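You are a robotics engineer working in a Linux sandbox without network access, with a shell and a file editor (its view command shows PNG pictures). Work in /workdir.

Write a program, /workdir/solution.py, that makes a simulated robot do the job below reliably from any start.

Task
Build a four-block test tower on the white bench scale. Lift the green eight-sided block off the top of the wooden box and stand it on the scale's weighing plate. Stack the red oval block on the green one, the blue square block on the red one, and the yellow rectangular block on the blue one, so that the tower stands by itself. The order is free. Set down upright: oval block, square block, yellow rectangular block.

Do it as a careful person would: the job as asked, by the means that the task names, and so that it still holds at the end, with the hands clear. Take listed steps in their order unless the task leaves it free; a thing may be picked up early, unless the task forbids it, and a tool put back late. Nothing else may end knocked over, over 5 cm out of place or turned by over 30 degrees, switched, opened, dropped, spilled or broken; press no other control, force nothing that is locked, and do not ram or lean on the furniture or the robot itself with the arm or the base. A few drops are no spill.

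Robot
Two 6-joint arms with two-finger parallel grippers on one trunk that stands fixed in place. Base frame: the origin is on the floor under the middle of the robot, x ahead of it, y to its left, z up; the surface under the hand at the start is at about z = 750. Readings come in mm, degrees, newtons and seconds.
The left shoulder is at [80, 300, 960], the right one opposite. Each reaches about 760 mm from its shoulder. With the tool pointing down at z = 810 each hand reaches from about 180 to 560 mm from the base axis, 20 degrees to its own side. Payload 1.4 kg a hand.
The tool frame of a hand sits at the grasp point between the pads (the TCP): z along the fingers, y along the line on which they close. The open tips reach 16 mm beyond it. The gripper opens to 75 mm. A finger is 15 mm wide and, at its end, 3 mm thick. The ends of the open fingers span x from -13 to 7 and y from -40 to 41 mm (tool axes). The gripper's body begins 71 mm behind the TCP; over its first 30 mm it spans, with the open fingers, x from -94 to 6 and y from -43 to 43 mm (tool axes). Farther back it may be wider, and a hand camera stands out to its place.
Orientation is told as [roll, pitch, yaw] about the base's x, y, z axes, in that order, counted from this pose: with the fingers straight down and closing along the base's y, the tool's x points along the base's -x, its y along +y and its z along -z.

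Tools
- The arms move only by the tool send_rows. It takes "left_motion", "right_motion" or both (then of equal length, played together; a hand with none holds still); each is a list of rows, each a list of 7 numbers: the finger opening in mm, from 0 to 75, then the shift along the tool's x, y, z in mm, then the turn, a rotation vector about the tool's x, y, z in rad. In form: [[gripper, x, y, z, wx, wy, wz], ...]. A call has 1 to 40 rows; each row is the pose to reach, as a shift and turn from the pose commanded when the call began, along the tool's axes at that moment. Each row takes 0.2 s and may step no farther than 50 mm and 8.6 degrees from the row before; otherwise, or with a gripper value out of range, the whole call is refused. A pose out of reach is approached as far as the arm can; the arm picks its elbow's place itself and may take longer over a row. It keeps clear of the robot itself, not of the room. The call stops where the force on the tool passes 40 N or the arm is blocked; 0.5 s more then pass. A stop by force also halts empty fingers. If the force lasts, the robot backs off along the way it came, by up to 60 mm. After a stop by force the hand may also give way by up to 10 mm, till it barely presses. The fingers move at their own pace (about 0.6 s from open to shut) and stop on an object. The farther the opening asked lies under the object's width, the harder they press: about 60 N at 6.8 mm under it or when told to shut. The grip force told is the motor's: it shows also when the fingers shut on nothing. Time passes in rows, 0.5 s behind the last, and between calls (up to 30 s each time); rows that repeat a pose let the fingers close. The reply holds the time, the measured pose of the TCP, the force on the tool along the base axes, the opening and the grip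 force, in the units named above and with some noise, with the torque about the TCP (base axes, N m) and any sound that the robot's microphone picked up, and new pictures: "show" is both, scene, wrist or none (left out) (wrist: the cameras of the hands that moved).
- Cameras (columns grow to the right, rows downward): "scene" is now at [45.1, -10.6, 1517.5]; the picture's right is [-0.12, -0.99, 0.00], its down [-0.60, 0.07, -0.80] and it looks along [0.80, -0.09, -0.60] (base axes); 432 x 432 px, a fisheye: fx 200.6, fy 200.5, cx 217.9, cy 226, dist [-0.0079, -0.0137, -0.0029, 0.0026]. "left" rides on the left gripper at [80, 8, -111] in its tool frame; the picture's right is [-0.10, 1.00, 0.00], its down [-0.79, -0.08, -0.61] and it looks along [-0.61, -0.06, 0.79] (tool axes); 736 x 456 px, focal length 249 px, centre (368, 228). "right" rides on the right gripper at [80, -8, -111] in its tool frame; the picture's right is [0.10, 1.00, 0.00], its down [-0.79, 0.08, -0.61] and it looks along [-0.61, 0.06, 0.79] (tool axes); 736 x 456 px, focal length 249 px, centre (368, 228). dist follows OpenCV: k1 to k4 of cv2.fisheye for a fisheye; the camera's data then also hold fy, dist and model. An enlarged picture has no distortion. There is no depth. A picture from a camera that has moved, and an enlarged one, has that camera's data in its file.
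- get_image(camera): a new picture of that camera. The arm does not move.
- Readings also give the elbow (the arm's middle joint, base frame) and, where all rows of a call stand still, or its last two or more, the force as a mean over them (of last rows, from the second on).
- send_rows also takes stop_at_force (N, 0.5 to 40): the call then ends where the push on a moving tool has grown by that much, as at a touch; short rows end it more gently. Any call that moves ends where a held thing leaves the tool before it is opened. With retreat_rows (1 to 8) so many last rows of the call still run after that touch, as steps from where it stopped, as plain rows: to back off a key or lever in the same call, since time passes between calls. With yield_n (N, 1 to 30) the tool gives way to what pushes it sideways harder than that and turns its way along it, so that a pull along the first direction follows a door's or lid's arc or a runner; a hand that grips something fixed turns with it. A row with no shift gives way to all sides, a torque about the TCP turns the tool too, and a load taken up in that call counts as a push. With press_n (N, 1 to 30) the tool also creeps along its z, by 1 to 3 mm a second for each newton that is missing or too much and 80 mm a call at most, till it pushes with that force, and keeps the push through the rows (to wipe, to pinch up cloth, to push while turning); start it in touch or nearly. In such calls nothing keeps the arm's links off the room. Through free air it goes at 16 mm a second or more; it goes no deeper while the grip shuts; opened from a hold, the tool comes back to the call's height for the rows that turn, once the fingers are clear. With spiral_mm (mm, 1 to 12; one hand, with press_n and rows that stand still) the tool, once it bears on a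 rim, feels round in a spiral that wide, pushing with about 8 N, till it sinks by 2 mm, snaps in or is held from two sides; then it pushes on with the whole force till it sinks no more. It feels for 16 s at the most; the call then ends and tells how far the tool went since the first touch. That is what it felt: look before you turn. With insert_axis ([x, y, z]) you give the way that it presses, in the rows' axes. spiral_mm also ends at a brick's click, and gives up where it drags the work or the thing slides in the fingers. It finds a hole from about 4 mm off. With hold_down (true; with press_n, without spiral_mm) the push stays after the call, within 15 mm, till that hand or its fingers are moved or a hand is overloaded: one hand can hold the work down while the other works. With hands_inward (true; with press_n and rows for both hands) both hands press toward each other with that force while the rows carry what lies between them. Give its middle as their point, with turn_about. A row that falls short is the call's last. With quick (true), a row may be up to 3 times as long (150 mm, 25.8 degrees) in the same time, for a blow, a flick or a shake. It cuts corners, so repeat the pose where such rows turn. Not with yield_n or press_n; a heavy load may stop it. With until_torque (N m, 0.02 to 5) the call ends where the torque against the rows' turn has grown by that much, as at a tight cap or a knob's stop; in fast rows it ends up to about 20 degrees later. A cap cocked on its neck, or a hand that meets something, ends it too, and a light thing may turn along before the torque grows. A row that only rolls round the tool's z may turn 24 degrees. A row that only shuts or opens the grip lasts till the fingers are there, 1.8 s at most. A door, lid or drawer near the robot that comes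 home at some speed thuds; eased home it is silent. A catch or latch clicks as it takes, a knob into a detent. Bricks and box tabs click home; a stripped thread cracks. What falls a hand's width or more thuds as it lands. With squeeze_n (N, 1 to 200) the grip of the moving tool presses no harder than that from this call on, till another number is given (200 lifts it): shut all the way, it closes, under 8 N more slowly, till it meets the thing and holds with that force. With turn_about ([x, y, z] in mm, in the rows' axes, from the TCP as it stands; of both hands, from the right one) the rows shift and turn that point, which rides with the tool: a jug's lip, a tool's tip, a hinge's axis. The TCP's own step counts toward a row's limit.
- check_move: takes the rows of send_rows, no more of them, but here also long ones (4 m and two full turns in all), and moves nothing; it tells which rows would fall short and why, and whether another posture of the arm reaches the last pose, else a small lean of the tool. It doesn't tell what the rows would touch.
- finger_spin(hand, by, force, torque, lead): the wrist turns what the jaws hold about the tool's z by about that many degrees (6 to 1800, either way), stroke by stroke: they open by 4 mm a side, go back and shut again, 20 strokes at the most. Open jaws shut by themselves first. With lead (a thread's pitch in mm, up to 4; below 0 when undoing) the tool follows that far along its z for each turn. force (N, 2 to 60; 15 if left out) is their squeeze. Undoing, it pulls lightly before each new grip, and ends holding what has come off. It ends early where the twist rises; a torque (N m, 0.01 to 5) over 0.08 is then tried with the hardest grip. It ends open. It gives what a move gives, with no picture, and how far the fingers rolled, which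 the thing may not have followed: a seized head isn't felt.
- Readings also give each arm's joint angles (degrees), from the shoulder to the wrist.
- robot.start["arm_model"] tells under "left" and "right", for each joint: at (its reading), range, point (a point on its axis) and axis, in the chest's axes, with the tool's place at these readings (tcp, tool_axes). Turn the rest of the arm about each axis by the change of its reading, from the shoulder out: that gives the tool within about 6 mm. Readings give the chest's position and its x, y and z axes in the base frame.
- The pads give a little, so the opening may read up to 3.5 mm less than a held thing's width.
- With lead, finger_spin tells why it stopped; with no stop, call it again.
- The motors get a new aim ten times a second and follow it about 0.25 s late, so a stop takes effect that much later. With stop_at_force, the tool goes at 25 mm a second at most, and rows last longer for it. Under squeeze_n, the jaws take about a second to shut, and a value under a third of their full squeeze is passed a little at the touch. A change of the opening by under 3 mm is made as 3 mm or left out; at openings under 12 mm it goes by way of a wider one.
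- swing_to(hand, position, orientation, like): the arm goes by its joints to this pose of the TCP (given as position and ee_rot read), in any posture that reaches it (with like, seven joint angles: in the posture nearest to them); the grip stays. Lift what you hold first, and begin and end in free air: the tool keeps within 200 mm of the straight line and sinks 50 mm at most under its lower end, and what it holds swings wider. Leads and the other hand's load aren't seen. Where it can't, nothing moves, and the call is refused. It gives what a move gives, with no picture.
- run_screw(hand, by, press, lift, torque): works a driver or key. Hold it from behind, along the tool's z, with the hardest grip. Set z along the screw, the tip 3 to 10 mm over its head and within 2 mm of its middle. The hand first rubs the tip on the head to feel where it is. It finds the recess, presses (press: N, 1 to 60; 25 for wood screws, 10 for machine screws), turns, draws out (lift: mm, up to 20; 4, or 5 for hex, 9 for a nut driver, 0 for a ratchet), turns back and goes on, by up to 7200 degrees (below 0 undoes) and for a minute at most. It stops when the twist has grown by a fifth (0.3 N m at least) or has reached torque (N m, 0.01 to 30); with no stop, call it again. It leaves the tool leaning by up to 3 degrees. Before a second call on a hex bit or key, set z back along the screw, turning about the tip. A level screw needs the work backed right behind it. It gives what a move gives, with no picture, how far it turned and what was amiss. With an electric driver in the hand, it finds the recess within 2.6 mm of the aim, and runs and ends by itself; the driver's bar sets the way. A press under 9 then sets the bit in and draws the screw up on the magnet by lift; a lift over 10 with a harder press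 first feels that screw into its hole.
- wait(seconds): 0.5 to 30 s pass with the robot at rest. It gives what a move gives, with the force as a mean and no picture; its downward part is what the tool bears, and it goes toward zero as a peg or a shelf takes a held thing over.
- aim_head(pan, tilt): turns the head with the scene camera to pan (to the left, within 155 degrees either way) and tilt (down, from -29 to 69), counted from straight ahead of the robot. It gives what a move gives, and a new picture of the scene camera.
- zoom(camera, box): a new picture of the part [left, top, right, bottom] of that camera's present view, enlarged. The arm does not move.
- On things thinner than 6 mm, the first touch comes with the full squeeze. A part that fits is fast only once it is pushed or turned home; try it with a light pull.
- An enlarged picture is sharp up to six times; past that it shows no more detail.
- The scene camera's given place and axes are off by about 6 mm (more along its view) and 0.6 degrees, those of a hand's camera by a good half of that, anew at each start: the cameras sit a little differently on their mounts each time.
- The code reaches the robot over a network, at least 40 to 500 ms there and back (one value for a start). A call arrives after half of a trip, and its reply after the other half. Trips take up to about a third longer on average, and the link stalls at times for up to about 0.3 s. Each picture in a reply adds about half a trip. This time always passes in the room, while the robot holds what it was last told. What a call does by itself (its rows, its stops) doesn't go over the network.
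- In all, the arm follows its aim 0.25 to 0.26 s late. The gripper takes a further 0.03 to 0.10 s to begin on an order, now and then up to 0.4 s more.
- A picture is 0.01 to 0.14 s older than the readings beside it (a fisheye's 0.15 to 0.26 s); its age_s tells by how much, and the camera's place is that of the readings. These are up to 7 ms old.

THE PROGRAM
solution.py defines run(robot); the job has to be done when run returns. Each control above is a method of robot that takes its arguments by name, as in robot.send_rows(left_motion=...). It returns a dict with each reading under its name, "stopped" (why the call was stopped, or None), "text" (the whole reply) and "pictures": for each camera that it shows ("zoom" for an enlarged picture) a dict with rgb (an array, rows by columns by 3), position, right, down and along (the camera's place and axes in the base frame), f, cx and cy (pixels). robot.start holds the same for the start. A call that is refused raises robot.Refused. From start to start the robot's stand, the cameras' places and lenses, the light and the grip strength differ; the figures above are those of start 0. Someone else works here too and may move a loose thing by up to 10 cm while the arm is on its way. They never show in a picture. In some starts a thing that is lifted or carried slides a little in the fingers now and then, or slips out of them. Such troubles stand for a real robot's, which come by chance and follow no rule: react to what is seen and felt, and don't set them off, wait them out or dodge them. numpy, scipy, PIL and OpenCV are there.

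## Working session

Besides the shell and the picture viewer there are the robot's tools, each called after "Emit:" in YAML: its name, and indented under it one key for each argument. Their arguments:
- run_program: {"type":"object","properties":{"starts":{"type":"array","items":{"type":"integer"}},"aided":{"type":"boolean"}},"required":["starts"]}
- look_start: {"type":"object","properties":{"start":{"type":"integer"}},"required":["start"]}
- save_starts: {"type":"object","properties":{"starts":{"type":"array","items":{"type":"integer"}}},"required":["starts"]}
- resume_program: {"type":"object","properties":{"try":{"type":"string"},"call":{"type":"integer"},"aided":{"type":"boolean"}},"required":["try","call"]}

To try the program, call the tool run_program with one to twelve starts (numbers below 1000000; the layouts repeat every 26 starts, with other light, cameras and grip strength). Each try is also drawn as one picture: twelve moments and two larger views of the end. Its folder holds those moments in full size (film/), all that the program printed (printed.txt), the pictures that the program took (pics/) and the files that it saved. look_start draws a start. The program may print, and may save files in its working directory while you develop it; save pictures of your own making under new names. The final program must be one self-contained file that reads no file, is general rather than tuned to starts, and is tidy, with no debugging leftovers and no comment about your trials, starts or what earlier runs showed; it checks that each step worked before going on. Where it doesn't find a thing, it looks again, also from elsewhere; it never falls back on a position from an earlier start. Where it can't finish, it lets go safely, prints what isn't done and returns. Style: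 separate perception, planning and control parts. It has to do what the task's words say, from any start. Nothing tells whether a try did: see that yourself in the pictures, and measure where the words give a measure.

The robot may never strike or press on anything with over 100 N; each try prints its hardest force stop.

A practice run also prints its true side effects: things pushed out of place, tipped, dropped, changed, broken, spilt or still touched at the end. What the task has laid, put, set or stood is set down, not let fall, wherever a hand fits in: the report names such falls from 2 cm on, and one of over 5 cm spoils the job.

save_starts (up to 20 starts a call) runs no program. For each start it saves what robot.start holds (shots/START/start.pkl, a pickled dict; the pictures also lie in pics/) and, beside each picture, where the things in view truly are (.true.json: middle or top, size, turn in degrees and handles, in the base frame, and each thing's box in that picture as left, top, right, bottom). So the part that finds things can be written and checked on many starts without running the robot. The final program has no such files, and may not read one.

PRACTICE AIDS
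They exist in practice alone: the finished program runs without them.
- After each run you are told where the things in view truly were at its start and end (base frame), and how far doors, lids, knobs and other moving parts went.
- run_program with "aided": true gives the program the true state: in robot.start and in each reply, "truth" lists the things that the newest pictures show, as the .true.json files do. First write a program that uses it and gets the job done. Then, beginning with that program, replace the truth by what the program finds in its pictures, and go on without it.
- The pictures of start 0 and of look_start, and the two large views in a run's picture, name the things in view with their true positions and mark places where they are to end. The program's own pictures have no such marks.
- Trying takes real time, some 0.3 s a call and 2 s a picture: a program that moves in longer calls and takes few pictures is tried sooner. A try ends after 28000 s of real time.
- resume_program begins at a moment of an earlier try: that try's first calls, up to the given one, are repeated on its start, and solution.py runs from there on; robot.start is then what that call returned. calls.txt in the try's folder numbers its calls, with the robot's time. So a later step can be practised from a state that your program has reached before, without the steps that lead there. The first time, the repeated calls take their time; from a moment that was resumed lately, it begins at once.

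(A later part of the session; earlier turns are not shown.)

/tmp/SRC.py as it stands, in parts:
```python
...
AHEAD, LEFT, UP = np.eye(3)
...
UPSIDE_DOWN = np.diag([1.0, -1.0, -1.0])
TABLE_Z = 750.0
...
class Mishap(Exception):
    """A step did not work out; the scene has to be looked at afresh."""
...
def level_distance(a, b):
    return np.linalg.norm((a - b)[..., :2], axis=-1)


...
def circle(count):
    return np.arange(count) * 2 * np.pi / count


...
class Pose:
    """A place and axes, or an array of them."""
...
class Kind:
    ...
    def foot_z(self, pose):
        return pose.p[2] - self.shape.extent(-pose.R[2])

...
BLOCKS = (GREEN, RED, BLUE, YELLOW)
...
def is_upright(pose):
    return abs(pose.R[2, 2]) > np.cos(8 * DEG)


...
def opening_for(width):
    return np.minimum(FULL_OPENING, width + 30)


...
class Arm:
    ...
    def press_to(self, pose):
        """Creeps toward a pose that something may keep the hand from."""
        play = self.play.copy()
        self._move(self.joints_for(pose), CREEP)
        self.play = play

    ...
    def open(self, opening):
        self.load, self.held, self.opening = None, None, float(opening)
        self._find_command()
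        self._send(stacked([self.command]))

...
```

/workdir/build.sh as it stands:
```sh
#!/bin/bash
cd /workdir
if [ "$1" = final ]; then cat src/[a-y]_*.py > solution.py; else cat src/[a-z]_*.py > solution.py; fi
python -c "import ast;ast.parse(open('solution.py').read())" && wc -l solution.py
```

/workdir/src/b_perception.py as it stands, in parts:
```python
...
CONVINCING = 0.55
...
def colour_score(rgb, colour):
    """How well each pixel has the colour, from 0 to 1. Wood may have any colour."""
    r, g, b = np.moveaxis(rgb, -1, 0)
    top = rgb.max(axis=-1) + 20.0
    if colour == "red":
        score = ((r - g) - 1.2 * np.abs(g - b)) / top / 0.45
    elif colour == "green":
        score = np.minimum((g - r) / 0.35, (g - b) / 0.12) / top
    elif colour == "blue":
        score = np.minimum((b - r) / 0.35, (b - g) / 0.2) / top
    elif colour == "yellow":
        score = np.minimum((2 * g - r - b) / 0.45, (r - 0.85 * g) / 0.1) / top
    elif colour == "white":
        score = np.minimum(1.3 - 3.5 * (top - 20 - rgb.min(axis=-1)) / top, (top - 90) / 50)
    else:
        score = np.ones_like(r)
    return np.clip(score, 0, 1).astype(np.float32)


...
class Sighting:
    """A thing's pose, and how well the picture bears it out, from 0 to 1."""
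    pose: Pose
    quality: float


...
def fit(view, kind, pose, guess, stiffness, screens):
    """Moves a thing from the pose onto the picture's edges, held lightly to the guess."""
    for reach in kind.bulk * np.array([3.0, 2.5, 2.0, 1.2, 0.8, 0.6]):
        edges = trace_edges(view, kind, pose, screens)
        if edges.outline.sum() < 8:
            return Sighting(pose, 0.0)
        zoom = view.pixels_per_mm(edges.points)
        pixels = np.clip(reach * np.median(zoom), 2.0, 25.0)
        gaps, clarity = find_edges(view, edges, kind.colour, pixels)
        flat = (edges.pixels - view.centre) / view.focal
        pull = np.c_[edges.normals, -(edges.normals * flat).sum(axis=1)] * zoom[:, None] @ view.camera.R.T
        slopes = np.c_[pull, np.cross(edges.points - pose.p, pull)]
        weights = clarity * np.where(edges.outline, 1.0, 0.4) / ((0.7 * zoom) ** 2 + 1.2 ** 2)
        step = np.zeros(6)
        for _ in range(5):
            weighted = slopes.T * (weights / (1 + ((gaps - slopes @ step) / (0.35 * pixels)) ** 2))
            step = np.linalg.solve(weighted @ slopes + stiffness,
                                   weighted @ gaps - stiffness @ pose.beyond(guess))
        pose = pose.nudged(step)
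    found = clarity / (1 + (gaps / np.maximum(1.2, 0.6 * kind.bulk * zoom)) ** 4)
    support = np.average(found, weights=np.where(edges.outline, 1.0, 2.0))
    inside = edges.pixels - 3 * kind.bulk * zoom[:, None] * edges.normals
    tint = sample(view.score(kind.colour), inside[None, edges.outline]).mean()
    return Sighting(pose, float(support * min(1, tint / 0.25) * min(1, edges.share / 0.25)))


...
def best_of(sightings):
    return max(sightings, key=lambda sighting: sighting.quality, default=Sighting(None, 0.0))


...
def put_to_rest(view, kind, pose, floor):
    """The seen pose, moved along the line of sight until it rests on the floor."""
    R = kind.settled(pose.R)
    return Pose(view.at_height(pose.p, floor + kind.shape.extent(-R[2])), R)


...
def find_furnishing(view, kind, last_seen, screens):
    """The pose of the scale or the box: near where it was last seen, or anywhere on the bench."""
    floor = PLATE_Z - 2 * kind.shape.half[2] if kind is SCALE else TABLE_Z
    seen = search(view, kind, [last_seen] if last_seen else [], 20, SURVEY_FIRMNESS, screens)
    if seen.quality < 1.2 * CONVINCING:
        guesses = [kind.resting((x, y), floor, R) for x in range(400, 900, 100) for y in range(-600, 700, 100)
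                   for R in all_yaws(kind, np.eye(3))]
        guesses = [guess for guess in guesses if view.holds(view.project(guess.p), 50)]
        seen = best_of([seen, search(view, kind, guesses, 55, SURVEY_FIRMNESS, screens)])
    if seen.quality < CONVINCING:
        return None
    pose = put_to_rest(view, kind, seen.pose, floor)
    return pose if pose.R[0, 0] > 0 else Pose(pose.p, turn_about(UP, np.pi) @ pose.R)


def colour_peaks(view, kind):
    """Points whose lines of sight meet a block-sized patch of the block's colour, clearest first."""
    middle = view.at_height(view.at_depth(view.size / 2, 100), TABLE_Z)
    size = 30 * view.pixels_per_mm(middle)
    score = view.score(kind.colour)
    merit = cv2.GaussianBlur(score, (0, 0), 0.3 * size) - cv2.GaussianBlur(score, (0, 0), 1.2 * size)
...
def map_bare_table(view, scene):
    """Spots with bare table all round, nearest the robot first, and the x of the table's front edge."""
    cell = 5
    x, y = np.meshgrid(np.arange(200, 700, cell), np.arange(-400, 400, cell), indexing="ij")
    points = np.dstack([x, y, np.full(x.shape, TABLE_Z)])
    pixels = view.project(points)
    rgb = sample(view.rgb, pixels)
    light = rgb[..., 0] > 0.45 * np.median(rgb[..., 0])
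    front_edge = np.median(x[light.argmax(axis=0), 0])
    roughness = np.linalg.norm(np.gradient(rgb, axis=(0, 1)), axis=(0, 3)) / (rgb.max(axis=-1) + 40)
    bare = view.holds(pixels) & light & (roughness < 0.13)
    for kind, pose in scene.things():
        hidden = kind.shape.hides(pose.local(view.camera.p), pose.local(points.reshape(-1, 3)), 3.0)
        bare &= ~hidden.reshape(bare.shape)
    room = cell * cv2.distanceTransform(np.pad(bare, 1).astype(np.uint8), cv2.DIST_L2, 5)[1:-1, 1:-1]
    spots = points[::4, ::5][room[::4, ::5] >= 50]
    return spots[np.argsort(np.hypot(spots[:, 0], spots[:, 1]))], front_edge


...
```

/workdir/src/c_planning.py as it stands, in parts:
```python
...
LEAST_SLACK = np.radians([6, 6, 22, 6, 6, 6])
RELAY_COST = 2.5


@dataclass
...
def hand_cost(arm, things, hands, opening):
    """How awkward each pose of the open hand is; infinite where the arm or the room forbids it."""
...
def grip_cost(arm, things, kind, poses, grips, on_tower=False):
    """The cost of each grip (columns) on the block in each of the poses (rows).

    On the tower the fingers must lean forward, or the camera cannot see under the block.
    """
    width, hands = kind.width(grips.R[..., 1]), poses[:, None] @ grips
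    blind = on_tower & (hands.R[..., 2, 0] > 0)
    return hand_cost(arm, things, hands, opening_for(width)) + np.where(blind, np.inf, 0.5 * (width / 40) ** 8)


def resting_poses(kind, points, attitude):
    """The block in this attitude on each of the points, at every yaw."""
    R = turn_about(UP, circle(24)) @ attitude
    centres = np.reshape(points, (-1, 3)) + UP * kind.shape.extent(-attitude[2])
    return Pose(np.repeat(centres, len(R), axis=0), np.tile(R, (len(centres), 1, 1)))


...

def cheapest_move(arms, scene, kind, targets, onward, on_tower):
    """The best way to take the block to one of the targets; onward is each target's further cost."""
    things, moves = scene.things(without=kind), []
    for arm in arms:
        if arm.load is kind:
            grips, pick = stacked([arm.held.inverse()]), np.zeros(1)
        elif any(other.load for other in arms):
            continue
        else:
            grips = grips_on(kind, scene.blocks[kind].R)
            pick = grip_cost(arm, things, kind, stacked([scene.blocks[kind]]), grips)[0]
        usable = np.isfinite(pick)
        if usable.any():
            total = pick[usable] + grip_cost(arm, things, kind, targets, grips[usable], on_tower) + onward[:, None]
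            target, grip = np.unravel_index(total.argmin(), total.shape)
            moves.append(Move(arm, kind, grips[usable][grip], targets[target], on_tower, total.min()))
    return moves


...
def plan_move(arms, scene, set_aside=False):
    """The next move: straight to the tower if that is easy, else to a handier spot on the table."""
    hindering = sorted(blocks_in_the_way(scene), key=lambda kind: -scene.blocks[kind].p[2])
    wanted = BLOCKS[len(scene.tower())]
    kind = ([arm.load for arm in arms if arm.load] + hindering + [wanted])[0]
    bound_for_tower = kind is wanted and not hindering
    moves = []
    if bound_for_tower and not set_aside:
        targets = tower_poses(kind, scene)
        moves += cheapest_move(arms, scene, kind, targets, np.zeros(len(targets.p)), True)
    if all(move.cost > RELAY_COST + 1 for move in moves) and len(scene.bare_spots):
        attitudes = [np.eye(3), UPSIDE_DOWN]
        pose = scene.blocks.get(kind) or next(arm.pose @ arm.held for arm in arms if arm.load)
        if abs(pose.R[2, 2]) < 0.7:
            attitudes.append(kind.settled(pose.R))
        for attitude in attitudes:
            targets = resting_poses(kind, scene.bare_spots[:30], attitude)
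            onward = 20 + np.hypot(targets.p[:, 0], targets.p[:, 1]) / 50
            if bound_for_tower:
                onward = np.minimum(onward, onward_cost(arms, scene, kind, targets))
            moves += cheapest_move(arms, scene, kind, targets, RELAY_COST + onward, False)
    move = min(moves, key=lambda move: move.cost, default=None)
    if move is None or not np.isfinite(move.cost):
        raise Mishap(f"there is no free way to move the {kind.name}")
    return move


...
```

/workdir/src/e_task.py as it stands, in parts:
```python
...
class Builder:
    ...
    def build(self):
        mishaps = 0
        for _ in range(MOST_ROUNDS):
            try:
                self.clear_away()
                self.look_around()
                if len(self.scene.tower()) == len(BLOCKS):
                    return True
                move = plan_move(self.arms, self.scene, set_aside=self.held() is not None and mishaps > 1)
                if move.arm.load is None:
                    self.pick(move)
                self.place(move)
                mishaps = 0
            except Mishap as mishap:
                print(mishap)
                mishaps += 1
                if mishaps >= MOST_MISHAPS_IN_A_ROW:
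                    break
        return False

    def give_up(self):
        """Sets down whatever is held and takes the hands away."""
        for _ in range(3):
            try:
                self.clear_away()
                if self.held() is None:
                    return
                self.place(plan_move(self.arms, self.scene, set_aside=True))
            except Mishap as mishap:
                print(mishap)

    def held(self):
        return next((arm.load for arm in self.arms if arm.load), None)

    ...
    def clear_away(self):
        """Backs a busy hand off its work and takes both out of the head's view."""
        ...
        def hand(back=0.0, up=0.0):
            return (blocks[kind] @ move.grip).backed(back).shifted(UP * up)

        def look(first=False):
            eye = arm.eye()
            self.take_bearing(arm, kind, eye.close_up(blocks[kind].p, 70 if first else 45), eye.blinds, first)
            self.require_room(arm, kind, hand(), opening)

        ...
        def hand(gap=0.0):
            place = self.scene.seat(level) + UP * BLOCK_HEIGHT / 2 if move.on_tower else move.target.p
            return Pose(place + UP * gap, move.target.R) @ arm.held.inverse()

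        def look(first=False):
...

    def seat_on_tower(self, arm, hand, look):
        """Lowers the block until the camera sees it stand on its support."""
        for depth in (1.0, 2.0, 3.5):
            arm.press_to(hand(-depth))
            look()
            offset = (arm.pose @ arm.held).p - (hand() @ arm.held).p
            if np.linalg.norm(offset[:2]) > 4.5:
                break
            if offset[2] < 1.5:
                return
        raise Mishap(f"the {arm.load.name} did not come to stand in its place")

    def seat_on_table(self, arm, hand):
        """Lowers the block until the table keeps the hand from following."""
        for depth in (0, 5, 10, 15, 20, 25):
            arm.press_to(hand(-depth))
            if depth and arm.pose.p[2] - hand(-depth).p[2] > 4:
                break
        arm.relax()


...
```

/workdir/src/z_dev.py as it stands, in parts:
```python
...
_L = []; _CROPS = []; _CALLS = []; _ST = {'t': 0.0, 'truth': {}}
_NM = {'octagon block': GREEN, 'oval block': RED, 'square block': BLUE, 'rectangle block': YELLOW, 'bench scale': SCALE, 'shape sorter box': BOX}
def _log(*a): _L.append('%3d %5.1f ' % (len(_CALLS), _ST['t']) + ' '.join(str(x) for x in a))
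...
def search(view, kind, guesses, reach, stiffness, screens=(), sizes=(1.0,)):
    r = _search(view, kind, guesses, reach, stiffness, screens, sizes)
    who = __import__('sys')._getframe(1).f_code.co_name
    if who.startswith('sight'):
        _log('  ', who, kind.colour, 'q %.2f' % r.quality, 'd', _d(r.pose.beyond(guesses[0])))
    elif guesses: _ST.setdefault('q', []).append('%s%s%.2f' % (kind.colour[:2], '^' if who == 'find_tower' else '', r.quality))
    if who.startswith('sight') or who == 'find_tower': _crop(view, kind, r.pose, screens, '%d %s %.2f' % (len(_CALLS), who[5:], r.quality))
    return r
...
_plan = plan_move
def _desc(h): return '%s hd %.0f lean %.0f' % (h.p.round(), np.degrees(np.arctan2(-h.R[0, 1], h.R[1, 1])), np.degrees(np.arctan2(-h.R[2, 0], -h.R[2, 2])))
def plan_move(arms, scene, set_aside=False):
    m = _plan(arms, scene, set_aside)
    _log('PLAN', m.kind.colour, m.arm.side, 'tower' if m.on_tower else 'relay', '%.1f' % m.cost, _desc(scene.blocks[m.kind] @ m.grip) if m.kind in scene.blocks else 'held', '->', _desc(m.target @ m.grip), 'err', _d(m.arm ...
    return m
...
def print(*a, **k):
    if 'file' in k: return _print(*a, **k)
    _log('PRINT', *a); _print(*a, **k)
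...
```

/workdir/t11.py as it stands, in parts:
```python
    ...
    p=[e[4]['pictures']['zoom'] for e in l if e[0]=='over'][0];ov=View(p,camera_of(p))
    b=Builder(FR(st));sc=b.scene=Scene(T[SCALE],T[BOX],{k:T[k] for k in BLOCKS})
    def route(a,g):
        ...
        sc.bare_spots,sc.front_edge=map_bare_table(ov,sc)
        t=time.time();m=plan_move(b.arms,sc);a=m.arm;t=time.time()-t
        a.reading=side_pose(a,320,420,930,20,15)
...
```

```bash
cd /workdir && tail -n +131 runs/005_start0/log.txt | grep -v "move . 36\|move . 14\|  true\|  seen" | cut -c1-170 | head -70; python - <<'E'
import cv2
im=cv2.imread('runs/005_start0/fits.jpg');print(im.shape);cv2.imwrite('pics/m.png',cv2.resize(im[880:],None,fx=.8,fy=.8,interpolation=cv2.INTER_AREA))
E
```

```text
138 216.7   move r 4.0 [ 420. -327.  771.] off [ 1.8 -0.3  2.2 -0.2  0.   0.1] w 27.6 F [0.3, 0.1, 3.9] TRUE [430.0, -327.0, 765.0] y-13.0 t92
139 218.4   move r 4.0 [ 420. -327.  771.] off [ 1.9 -0.7  6.9 -0.1  0.   0. ] w 27.6 F [-0.9, -0.4, 5.4] TRUE [430.0, -327.0, 765.0] y-13.0 t92
140 219.4 RELEASE blue [ 421.7 -326.   761.8] tilt 89.8 TRUE [429.0, -327.0, 765.0] y-13.0 t92 play [0.2 0.7 0.2 0.1 0.4 0.3 0.2 0.9 0.2 0.4 0.4 0.2]
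141 220.6    after [ 419.7 -327.4  771.5]
148 230.4 SURVEY scene wo0.94 wh0.91 re^0.87 gr^0.97 bl0.47 bl0.96 ye0.88 ye0.87 ye0.54
148 230.4 PLAN blue right tower 2.5 [ 427. -322.  775.] hd 76 lean -20 -> [ 575. -150.  872.] hd -0 lean 70 err [-10.3  -3.4   1.6  -0.3   0.4  -0. ]
151 240.2    sight_resting blue q 0.97 d [-6.6 -3.9 -7.1 -2.2 -0.7  0.1]
153 242.4    sight_resting blue q 0.93 d [ 1.4  0.  -0.5 -0.   0.1  0.1]
155 245.4    sight_resting blue q 0.98 d [ 1.  -2.4  2.8  0.3 -0.  -0.2]
157 247.9    sight_resting blue q 0.91 d [ 0.6 -0.4  1.3 -0.1  0.2 -0.2]
158 250.4 GRASP blue w 27.6 N 41.3 held [ 0.6 -0.9 12.1] err [-5.6 -0.3  6.   1.8  0.9  0. ]
162 261.8    sight_held blue q 0.87 d [ 0.1 -1.1 -0.6 -0.1 -0.8 -0.1]
162 261.8    sight_resting red q 0.86 d [ 6.   1.6  8.3  2.3  0.7 -0.4]
165 265.5    sight_held blue q 0.93 d [ 2.2  0.4  1.5  0.  -3.9  0. ]
165 265.5    sight_resting red q 0.91 d [ 2.   1.1  0.5  0.2 -0.3 -0.9]
168 269.3    sight_held blue q 0.98 d [ 0.3  0.2  0.   0.1 -0.5 -0. ]
168 269.3    sight_resting red q 0.90 d [-1.2  0.  -0.2  0.1  0.   1. ]
170 271.5    sight_held blue q 0.98 d [-0.2 -0.  -0.   0.1 -0.2 -0. ]
170 271.5    sight_resting red q 0.90 d [ 0.1 -0.7 -1.2  0.1  0.4  0.9]
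171 273.8   move r 4.0 [ 574. -148.  875.] off [ 0.8  0.5  2.8  0.1 -0.5  0.1] w 27.5 F [-4.7, -0.9, 1.9] TRUE [589.0, -150.0, 869.0] y-89.0 t177
172 273.8    sight_held blue q 0.93 d [-0.1 -0.1  0.   0.3 -0.3 -0.1]
172 273.8    sight_resting red q 0.94 d [ 0.4 -0.2 -0.1 -0.2  0.1  0.4]
173 276.2   move r 4.0 [ 575. -147.  875.] off [ 1.1  1.   3.6  0.1 -0.7  0.1] w 27.5 F [-2.8, -1.3, 1.9] TRUE [590.0, -150.0, 869.0] y-89.0 t176
174 276.2    sight_held blue q 0.86 d [ 0.4  0.1  0.1 -0.3  0.6  0.1]
174 276.2    sight_resting red q 0.93 d [ 0.1  0.3 -0.4 -0.3  0.3  0.1]
175 278.5   move r 4.0 [ 575. -146.  875.] off [ 2.   1.9  5.7  0.4 -0.9  0.1] w 27.5 F [-2.7, -1.4, 2.4] TRUE [591.0, -150.0, 869.0] y-89.0 t177
176 278.5    sight_held blue q 0.95 d [-1.4  0.1 -0.9 -0.5  3.5  0.3]
176 278.5    sight_resting red q 0.91 d [-0.5  1.4  0.4 -0.   0.  -0.1]
176 278.5 RELEASE blue [ 588.1 -149.1  869. ] tilt 2.6 TRUE [591.0, -150.0, 869.0] y-89.0 t177 play [0.3 0.5 0.3 0.2 0.5 0.3 0.2 1.  0.3 0.6 0.5 0.3]
177 280.5    after [ 575.9 -147.9  874.5]
183 289.3 SURVEY scene wo0.92 wh0.90 bl^0.93 re^0.80 gr^0.96 ye0.89 ye0.89 ye0.53
183 289.3 PLAN yellow left relay 2.9 [442. 197. 776.] hd 0 lean 25 -> [457.   0. 776.] hd -0 lean 25 err [-6.5 -5.3  2.1  0.4 -1.1 -0. ]
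186 297.8    sight_resting yellow q 0.95 d [ 1.7 -3.7 -3.6  0.6 -0.3 -2.3]
189 302.2    sight_resting yellow q 0.93 d [-1.1  2.1  2.5 -0.5  0.1  0. ]
191 304.7    sight_resting yellow q 0.84 d [-0.6  1.1  0.4 -0.1  0.1  0. ]
192 307.1 GRASP yellow w 23.2 N 40.9 held [0.5 2.3 7.8] err [-6.1 -4.3  3.   0.4 -1.  -0. ]
196 314.2    sight_held yellow q 0.95 d [-2.7 -2.   0.3  0.2  1.   0.1]
198 316.5    sight_held yellow q 0.96 d [-0.  -0.   0.   0.1  0.5 -0. ]
199 319.3   move l 4.0 [460.  -1. 779.] off [-0.  -1.1  2.1 -0.1  0.2 -0. ] w 23.2 F [-1.0, 1.1, 1.8] TRUE [465.0, 2.0, 771.0] y-88.0 t2
200 321.1   move l 4.0 [460.  -0. 779.] off [ 0.6 -0.2  6.9 -0.1  0.1 -0. ] w 23.2 F [-0.6, 0.0, 3.2] TRUE [465.0, 2.0, 770.0] y-88.0 t2
201 322.1 RELEASE yellow [460.9  -0.4 772.7] tilt 0.2 TRUE [465.0, 2.0, 771.0] y-88.0 t2 play [0.2 0.5 0.4 0.2 0.3 0.4 0.2 0.8 0.3 0.6 0.3 0.4]
202 323.7    after [460.2  -1.2 779.6]
209 335.3 SURVEY scene wo0.95 wh0.90 bl^0.92 re^0.80 gr^0.96 ye0.88 ye0.71 ye0.53
209 335.3 PLAN yellow right tower 0.2 [457.   0. 776.] hd 1 lean 35 -> [ 581. -150.  914.] hd 15 lean 35 err [-13.6  -1.3  -1.7  -0.4  -0.4  -0. ]
212 345.1    sight_resting yellow q 0.98 d [-1.   3.8 -1.1  0.3 -1.1  0.6]
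215 349.4    sight_resting yellow q 0.98 d [ 0.3  1.   0.6 -0.2 -0.3  0.1]
218 353.3    sight_resting yellow q 0.23 d [-0.7 -1.6 -0.1  0.1  0.1 -0.9]
218 353.3 PRINT the yellow rectangular block is not where it was expected
225 365.6 SURVEY scene wo0.95 wh0.90 bl^0.92 re^0.80 gr^0.95 ye0.87 ye0.70 ye0.52
225 365.6 PLAN yellow right tower 0.2 [457.   0. 776.] hd 1 lean 35 -> [ 581. -150.  914.] hd 15 lean 35 err [-11.3  -5.8  -0.3  -0.5   1.    0. ]
228 375.3    sight_resting yellow q 0.97 d [-1.  -0.5 -0.5 -0.   0.   0.3]
230 378.1    sight_resting yellow q 0.99 d [ 1.6 -1.3 -0.2 -0.1 -0.1  0. ]
233 382.0    sight_resting yellow q 0.14 d [-2.1  2.2  0.7  0.1  0.2 -0.2]
233 382.0 PRINT the yellow rectangular block is not where it was expected
240 394.3 SURVEY scene wo0.94 wh0.90 bl^0.92 re^0.79 gr^0.96 ye0.89 ye0.78 ye0.53
240 394.3 PLAN yellow right tower 0.2 [457.   0. 776.] hd 1 lean 35 -> [ 581. -150.  914.] hd 15 lean 35 err [-11.9  -4.1   0.4  -0.4   1.1   0. ]
243 403.7    sight_resting yellow q 0.96 d [-1.7  0.9  0.7 -0.1  0.2  0.2]
245 406.5    sight_resting yellow q 0.99 d [ 2.  -1.  -0.3  0.2 -0.2  0.1]
247 409.0    sight_resting yellow q 0.15 d [-1.5  0.3  0.1  0.   0.2 -0.8]
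247 409.0 PRINT the yellow rectangular block is not where it was expected
254 421.3 SURVEY scene wo0.94 wh0.90 bl^0.93 re^0.79 gr^0.95 ye0.88 ye0.81 ye0.53
254 421.3 PLAN yellow right tower 0.2 [457.   0. 776.] hd 1 lean 35 -> [ 581. -150.  914.] hd 15 lean 35 err [-12.5  -4.   -0.2  -0.4   1.    0. ]
257 430.6    sight_resting yellow q 0.98 d [-1.8  1.1 -0.3 -0.1  0.1  0.1]
260 434.9    sight_resting yellow q 0.96 d [ 0.3  0.1 -0.1  0.1 -0.1  0.3]
262 437.3    sight_resting yellow q 0.15 d [-0.7 -0.7  0.4  0.   0.2 -1. ]
262 437.3 PRINT the yellow rectangular block is not where it was expected
269 449.6 SURVEY scene wo0.94 wh0.90 bl^0.93 re^0.79 gr^0.96 ye0.89 ye0.79 ye0.52
269 449.6 PLAN yellow right tower 0.2 [456.   0. 776.] hd 2 lean 35 -> [ 581. -150.  914.] hd 15 lean 35 err [-11.   -5.3   0.2  -0.4   1.    0. ]
272 459.3    sight_resting yellow q 0.97 d [-0.8 -0.1  0.2 -0.1  0.1  0.1]
275 463.5    sight_resting yellow q 0.99 d [ 1.9 -1.3 -0.6  0.  -0.2  0.1]
(2420, 2200, 3)
```

View /workdir/pics/m.png

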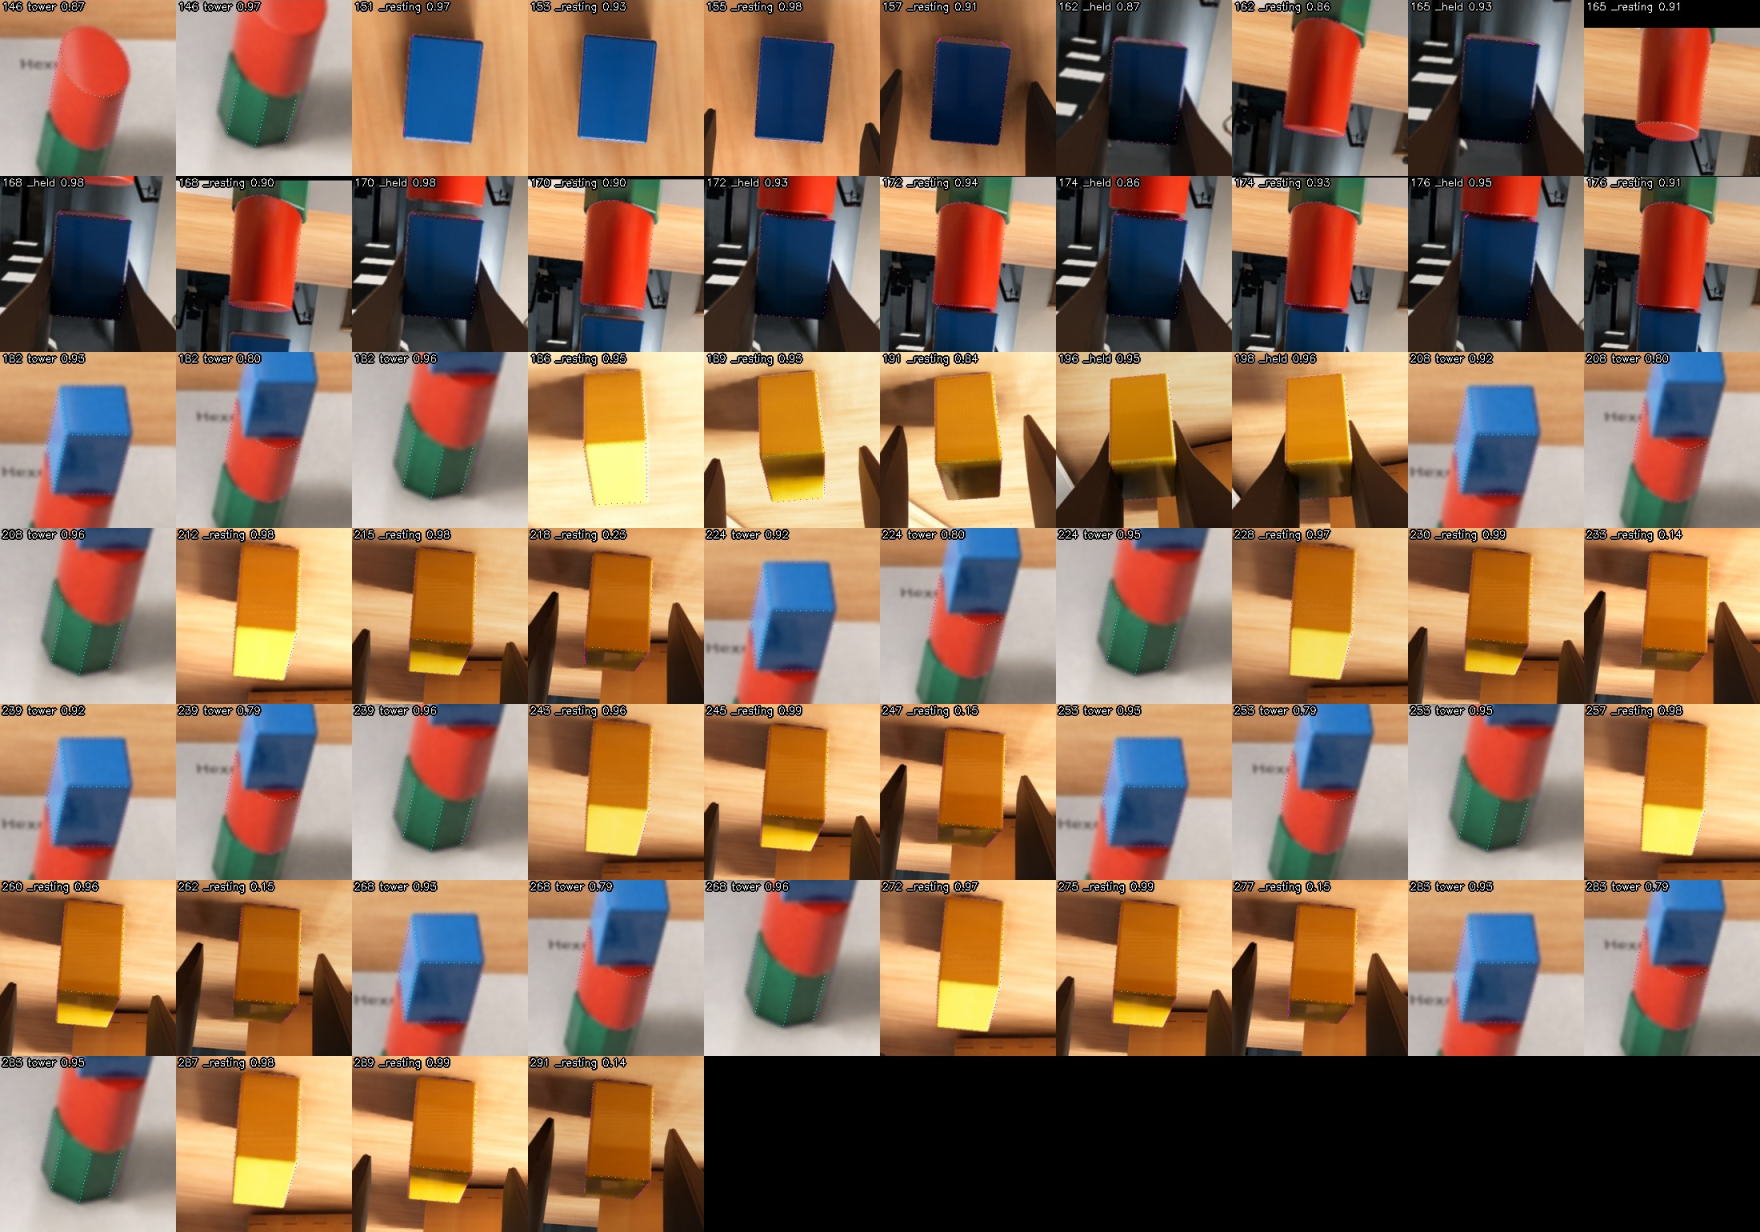

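```bash
cd /workdir && python - <<'E'
import pickle
st,calls=pickle.load(open('runs/005_start0/calls.pkl','rb'))
print([t for t in calls[207][2]['truth'] if 'square b' in t['name']])
print(calls[100][2]['text']);print(calls[99][2]['text'][:900]);print([k for k in calls[99][2]])
s=open('src/b_perception.py').read()
s=s.replace('''        score = np.minimum((2 * g - r - b) / 0.45, (r - 0.85 * g) / 0.1) / top
''','''        lit = np.minimum((2 * g - r - b) / 0.45, (r - 0.85 * g) / 0.1) / top
        shaded = np.minimum(((r - b) / top - 0.7) / 0.2, (g - 0.42 * r) / top / 0.1)
        score = np.maximum(lit, shaded)
''')
s=s.replace('''    """A thing's pose, and how well the picture bears it out, from 0 to 1."""
    pose: Pose
    quality: float
''','''    """A thing's pose, and how well the picture's edges and colour bear it out, from 0 to 1."""
    pose: Pose
    quality: float
    tint: float = 0.0

    def convinces(self):
        return self.quality > CONVINCING and self.tint > 0.15
''')
s=s.replace("return Sighting(pose, float(support * min(1, tint / 0.25) * min(1, edges.share / 0.25)))","return Sighting(pose, float(support * min(1, edges.share / 0.25)), float(tint))")
s=s.replace('''    if seen.quality < CONVINCING:
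        return None
    pose = put_to_rest''','''    if not seen.convinces():
        return None
    pose = put_to_rest''')
s=s.replace('''                if seen.quality < CONVINCING:
                    break''','''                if not seen.convinces():
                    break''')
s=s.replace('''                pose = put_to_rest(view, kind, seen.pose, floor)
                unmoved = last_seen is not None and np.linalg.norm(pose.p - last_seen.p) < 25
                usual = is_upright(pose) == (is_upright(last_seen) if unmoved else True)
                sightings.append(Sighting(pose, seen.quality + 0.1 * usual))
        seen = best_of(sightings)
        if seen.quality > CONVINCING + 0.05:
            return seen.pose
    return None
''','''                if seen.convinces():
                    pose = put_to_rest(view, kind, seen.pose, floor)
                    unmoved = last_seen is not None and np.linalg.norm(pose.p - last_seen.p) < 25
                    usual = is_upright(pose) == (is_upright(last_seen) if unmoved else True)
                    sightings.append(Sighting(pose, seen.quality + 0.1 * usual))
        if sightings:
            return right_way_up(best_of(sightings).pose, last_seen)
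    return None


def right_way_up(pose, last_seen):
    """A lying block's top is the same end as before, or else the end toward the robot."""
    top = 2 * UP - 0.1 * AHEAD + (last_seen.R[:, 2] if last_seen else 0)
    return pose if pose.R[:, 2] @ top > 0 else Pose(pose.p, pose.R @ UPSIDE_DOWN)
''')
s=s.replace('''    spots = points[::4, ::5][room[::4, ::5] >= 50]
    return spots[np.argsort(np.hypot(spots[:, 0], spots[:, 1]))], front_edge
''','''    spots = np.dstack([x, y, room])[::4, ::5].reshape(-1, 3)
    spots = spots[spots[:, 2] >= 45]
    return spots[np.argsort(np.hypot(spots[:, 0], 0.7 * spots[:, 1]) - 2 * np.minimum(spots[:, 2], 70))], front_edge
''').replace('''"""Spots with bare table all round, nearest the robot first, and the x of the table's front edge."""''','''"""Rows of x, y and the bare room around that spot, handiest first; and the table's front edge."""''')
open('src/b_perception.py','w').write(s)

s=open('src/c_planning.py').read()
s=s.replace('''    return hand_cost(arm, things, hands, opening_for(width)) + np.where(blind, np.inf, 0.5 * (width / 40) ** 8)
''','''    turned_over = poses.R[:, None, 2, 2] < -0.5
    return (hand_cost(arm, things, hands, opening_for(width)) + np.where(blind, np.inf, 0)
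            + 0.5 * (width / 40) ** 8 + 6 * turned_over)
''')
s=s.replace('''            targets = resting_poses(kind, scene.bare_spots[:30], attitude)
            onward = 20 + np.hypot(targets.p[:, 0], targets.p[:, 1]) / 50
''','''            spots = scene.bare_spots[:40]
            targets = resting_poses(kind, spots * [1, 1, 0] + UP * TABLE_Z, attitude)
            onward = 20 + np.hypot(targets.p[:, 0], targets.p[:, 1]) / 50
''').replace('''            moves += cheapest_move(arms, scene, kind, targets, RELAY_COST + onward, False)
''','''            onward += RELAY_COST + np.repeat(np.maximum(0, 75 - spots[:, 2]) / 30, YAWS) ** 2
            moves += cheapest_move(arms, scene, kind, targets, onward, False, mishaps)
''').replace("circle(24)","circle(YAWS)").replace("RELAY_COST = 2.5\n","RELAY_COST = 2.5\nYAWS = 24\n")
s=s.replace("np.zeros(len(targets.p)), True)","np.zeros(len(targets.p)), True, mishaps)")
s=s.replace('''def cheapest_move(arms, scene, kind, targets, onward, on_tower):
    """The best way to take the block to one of the targets; onward is each target's further cost."""
    things, moves = scene.things(without=kind), []
''','''def cheapest_move(arms, scene, kind, targets, onward, on_tower, mishaps):
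    """Each arm's best way to take the block to one of the targets; onward is their further cost.

    After mishaps the costs are stirred, so that the same way is not tried over and over.
    """
    things, moves, stir = scene.things(without=kind), [], np.random.default_rng(mishaps)
''').replace('''            target, grip = np.unravel_index''','''            total += 0.5 * mishaps * (stir.random(total.shape[1]) + stir.random((len(total), 1)))
            target, grip = np.unravel_index''')
s=s.replace("def plan_move(arms, scene, set_aside=False):","def plan_move(arms, scene, mishaps, set_aside):")
open('src/c_planning.py','w').write(s)

s=open('src/e_task.py').read()
s=s.replace("plan_move(self.arms, self.scene, set_aside=self.held() is not None and mishaps > 1)","plan_move(self.arms, self.scene, mishaps, self.held() is not None and mishaps > 1)")
s=s.replace("        for _ in range(3):\n            try:\n                self.clear_away()","        for mishaps in range(3):\n            try:\n                self.clear_away()").replace("plan_move(self.arms, self.scene, set_aside=True)","plan_move(self.arms, self.scene, mishaps, True)")
a=s.index('    def seat_on_tower');b=s.index('    def seat_on_table')
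s=s[:a]+'''    def seat_on_tower(self, arm, hand, look):
        """Lowers the block until the camera sees it on its support, or that keeps the hand back."""
        kind = arm.load
        for depth in (1.0, 2.0, 3.5):
            goal = hand(-depth)
            arm.press_to(goal)
            kept_back = arm.pose.p[2] - goal.p[2] > 3
            look()
            block, seat = arm.pose @ arm.held, self.scene.seat(BLOCKS.index(kind))
            if level_distance(block.p, seat) > 4.5:
                break
            if kind.foot_z(block) - seat[2] < (3.0 if kept_back else 1.0):
                return
        raise Mishap(f"the {kind.name} did not come to stand in its place")

'''+s[b:]
open('src/e_task.py','w').write(s)
s=open('src/z_dev.py').read()
s=s.replace("def plan_move(arms, scene, set_aside=False):\n    m = _plan(arms, scene, set_aside)","def plan_move(arms, scene, *a):\n    m = _plan(arms, scene, *a)")
s=s.replace("'q %.2f' % r.quality, 'd'","'q %.2f t %.2f' % (r.quality, r.tint), 'd'").replace("'%s%s%.2f' % (kind.colour[:2], '^' if who == 'find_tower' else '', r.quality)","'%s%s%.0f/%.0f' % (kind.colour[:2], '^' if who == 'find_tower' else '', 100 * r.quality, 100 * r.tint)")
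open('src/z_dev.py','w').write(s)
E
sed -i 's/plan_move(b.arms,sc)/plan_move(b.arms,sc,0,False)/; s/{k:T\[k\] for k in BLOCKS}/{k:right_way_up(T[k],None) for k in BLOCKS}/' t11.py; python t11.py; ./build.sh
```

```text
[{'name': 'square block', 'centre': [591.0, -150.0, 868.0], 'size': [28.0, 28.0, 40.0], 'yaw': -89.0, 'tilt': 180, 'foot_top_z': [848.0, 888.0]}]
1.45 times; it has an f, cx and cy of its own
clock: 155.1
left_position: [325.4, 425.3, 929.9]
left_ee_rot: [-0.1, -14.3, 20.0]
left_ft_force: [1.0, 0.9, -0.4]
left_ft_torque: [0.04, -0.03, 0.09]
left_grip_width: 60.8
left_gripper_force: 0.1
left_joint angles: [-25.3, 2.1, 0.0, 113.1, 50.6, 88.6, -5.2]
left_elbow: [86.9, 313.1, 1223.9]
right_position: [591.9, -147.5, 870.2]
right_ee_rot: [0.8, -30.0, 15.1]
right_ft_force: [-9.9, -2.4, -0.9]
right_ft_torque: [-0.01, -0.04, -0.06]
right_grip_width: 29.8
right_gripper_force: 41.2
right_joint angles: [15.8, 49.5, 0.0, 61.3, 39.2, 89.5, 0.6]
right_elbow: [272.0, -239.9, 1131.0]
right joints allow a turn about the tool's z of: [120.0, -120.0]
chest position: [-0.0, 0.0, 960.1]
chest axes: [[1.0, 0.0, 0.0], [0.0, 1.0, 0.0], [0.0, 0.0, 1.0]]
head pan, tilt: [1.1, 57.1]
['stopped', 'text', 'clock', 'left_position', 'left_ee_rot', 'left_ft_force', 'left_ft_torque', 'left_grip_width', 'left_gripper_force', 'left_joint angles', 'left_elbow', 'right_position', 'right_ee_rot', 'right_ft_force', 'right_ft_torque', 'right_grip_width', 'right_gripper_force', 'right_joint angles', 'right_elbow', "right joints allow a turn about the tool's z of", 'chest position', 'chest axes', 'head pan, tilt', 'truth', 'pictures']
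0  green right T 1.3 [590.  43. 917.] hd   45 lean  50 -> [ 585. -155.  792.] hd   60 lean  50 w 33 | 0 vias gap 48 1 vias gap 44 0 vias gap 40 0.0s
0    red  left r 4.1 [546. 250. 776.] hd   -0 lean  30 -> [457.  73. 776.] hd   30 lean  30 w 31 | 0 vias gap 45 2 vias gap 37 1 vias gap 33 1.5s
0    red right T 0.4 [457.  73. 776.] hd   30 lean  30 -> [ 585. -151.  834.] hd   15 lean  30 w 31 | 0 vias gap 45 1 vias gap 37 0 vias gap 33 0.0s
0   blue right r 5.9 [426.  10. 774.] hd    0 lean  20 -> [ 499. -329.  774.] hd   75 lean  20 w 28 | 0 vias gap 59 2 vias gap 42 0 vias gap 45 1.6s
0   blue right T 2.7 [ 499. -330.  776.] hd -105 lean -25 -> [ 577. -153.  873.] hd   15 lean  65 w 28 | 0 vias gap 58 1 vias gap 42 0 vias gap 44 0.0s
0 yellow  left r 3.8 [447. 200. 776.] hd   -0 lean  25 -> [457.  74. 776.] hd   15 lean  25 w 24 | 0 vias gap 49 1 vias gap 39 0 vias gap 34 1.6s
0 yellow right T 0.4 [457.  74. 776.] hd   15 lean  30 -> [ 585. -151.  914.] hd   15 lean  30 w 24 | 0 vias gap 48 1 vias gap 43 0 vias gap 35 0.0s
1  green right T 0.6 [541.  44. 918.] hd   45 lean  40 -> [ 534. -151.  793.] hd   15 lean  40 w 33 | 0 vias gap 47 1 vias gap 44 0 vias gap 36 0.0s
1    red  left r 3.8 [497. 250. 776.] hd   -0 lean  25 -> [397.  99. 776.] hd   15 lean  25 w 31 | 0 vias gap 47 2 vias gap 38 0 vias gap 33 2.0s
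1    red right T 0.7 [397.  99. 776.] hd   15 lean  25 -> [ 535. -151.  834.] hd   15 lean  25 w 31 | 0 vias gap 47 2 vias gap 44 0 vias gap 34 0.0s
1   blue right r 6.1 [376.  10. 774.] hd    0 lean  20 -> [ 499. -329.  774.] hd   75 lean  20 w 28 | 0 vias gap 59 2 vias gap 42 0 vias gap 45 2.0s
1   blue right T 2.8 [ 499. -330.  776.] hd -105 lean -25 -> [ 530. -158.  873.] hd   45 lean  65 w 28 | 0 vias gap 58 1 vias gap 42 0 vias gap 45 0.0s
1 yellow right T 2.7 [400. 196. 775.] hd   90 lean  40 -> [ 534. -151.  913.] hd   15 lean  40 w 38 | 1 vias gap 34 2 vias gap 28 0 vias gap 35 0.0s
2  green right T 0.3 [541. -56. 919.] hd   45 lean  35 -> [ 534. -250.  794.] hd   -0 lean  35 w 33 | 0 vias gap 49 1 vias gap 44 0 vias gap 38 0.0s
2    red  left r 3.2 [497. 150. 776.] hd   -0 lean  25 -> [397.  -1. 776.] hd   15 lean  25 w 31 | 0 vias gap 47 2 vias gap 38 1 vias gap 34 1.6s
2    red right T 0.2 [397.  -1. 776.] hd   15 lean  25 -> [ 535. -250.  834.] hd   -0 lean  25 w 31 | 0 vias gap 47 2 vias gap 44 0 vias gap 34 0.0s
2   blue right r 6.5 [374. -90. 774.] hd    0 lean  30 -> [395.   3. 774.] hd  -30 lean  30 w 28 | 0 vias gap 54 1 vias gap 31 0 vias gap 42 1.6s
2   blue right T 3.2 [394.   3. 776.] hd  150 lean -30 -> [ 528. -244.  875.] hd  -30 lean  60 w 28 | 0 vias gap 53 2 vias gap 32 1 vias gap 45 0.0s
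2 yellow right T 0.7 [397. 100. 776.] hd   -0 lean  25 -> [ 535. -250.  914.] hd   -0 lean  25 w 24 | 1 vias gap 49 1 vias gap 39 1 vias gap 37 0.0s
3  green right T 0.4 [541.  -6. 919.] hd   45 lean  35 -> [ 534. -201.  794.] hd   15 lean  35 w 33 | 0 vias gap 48 1 vias gap 44 0 vias gap 39 0.0s
3    red  left r 3.1 [497. 200. 776.] hd   -0 lean  25 -> [397.  49. 776.] hd   15 lean  25 w 31 | 0 vias gap 47 2 vias gap 38 1 vias gap 34 1.3s
3    red right T 0.2 [397.  49. 776.] hd   15 lean  25 -> [ 535. -201.  834.] hd   15 lean  25 w 31 | 0 vias gap 47 2 vias gap 41 0 vias gap 34 0.0s
3   blue  left r 5.9 [374. -40. 774.] hd    0 lean  30 -> [395.  53. 774.] hd  -30 lean  30 w 28 | 0 vias gap 39 1 vias gap 31 1 vias gap 43 1.3s
3   blue right T 3.0 [394.  53. 776.] hd  150 lean -30 -> [ 527. -197.  875.] hd  -15 lean  60 w 28 | 0 vias gap 49 2 vias gap 32 1 vias gap 45 0.0s
3 yellow right T 1.5 [396. 150. 775.] hd   -0 lean  40 -> [ 534. -201.  913.] hd   15 lean  40 w 24 | 1 vias gap 45 2 vias gap 44 1 vias gap 36 0.0s
1495 solution.py
```

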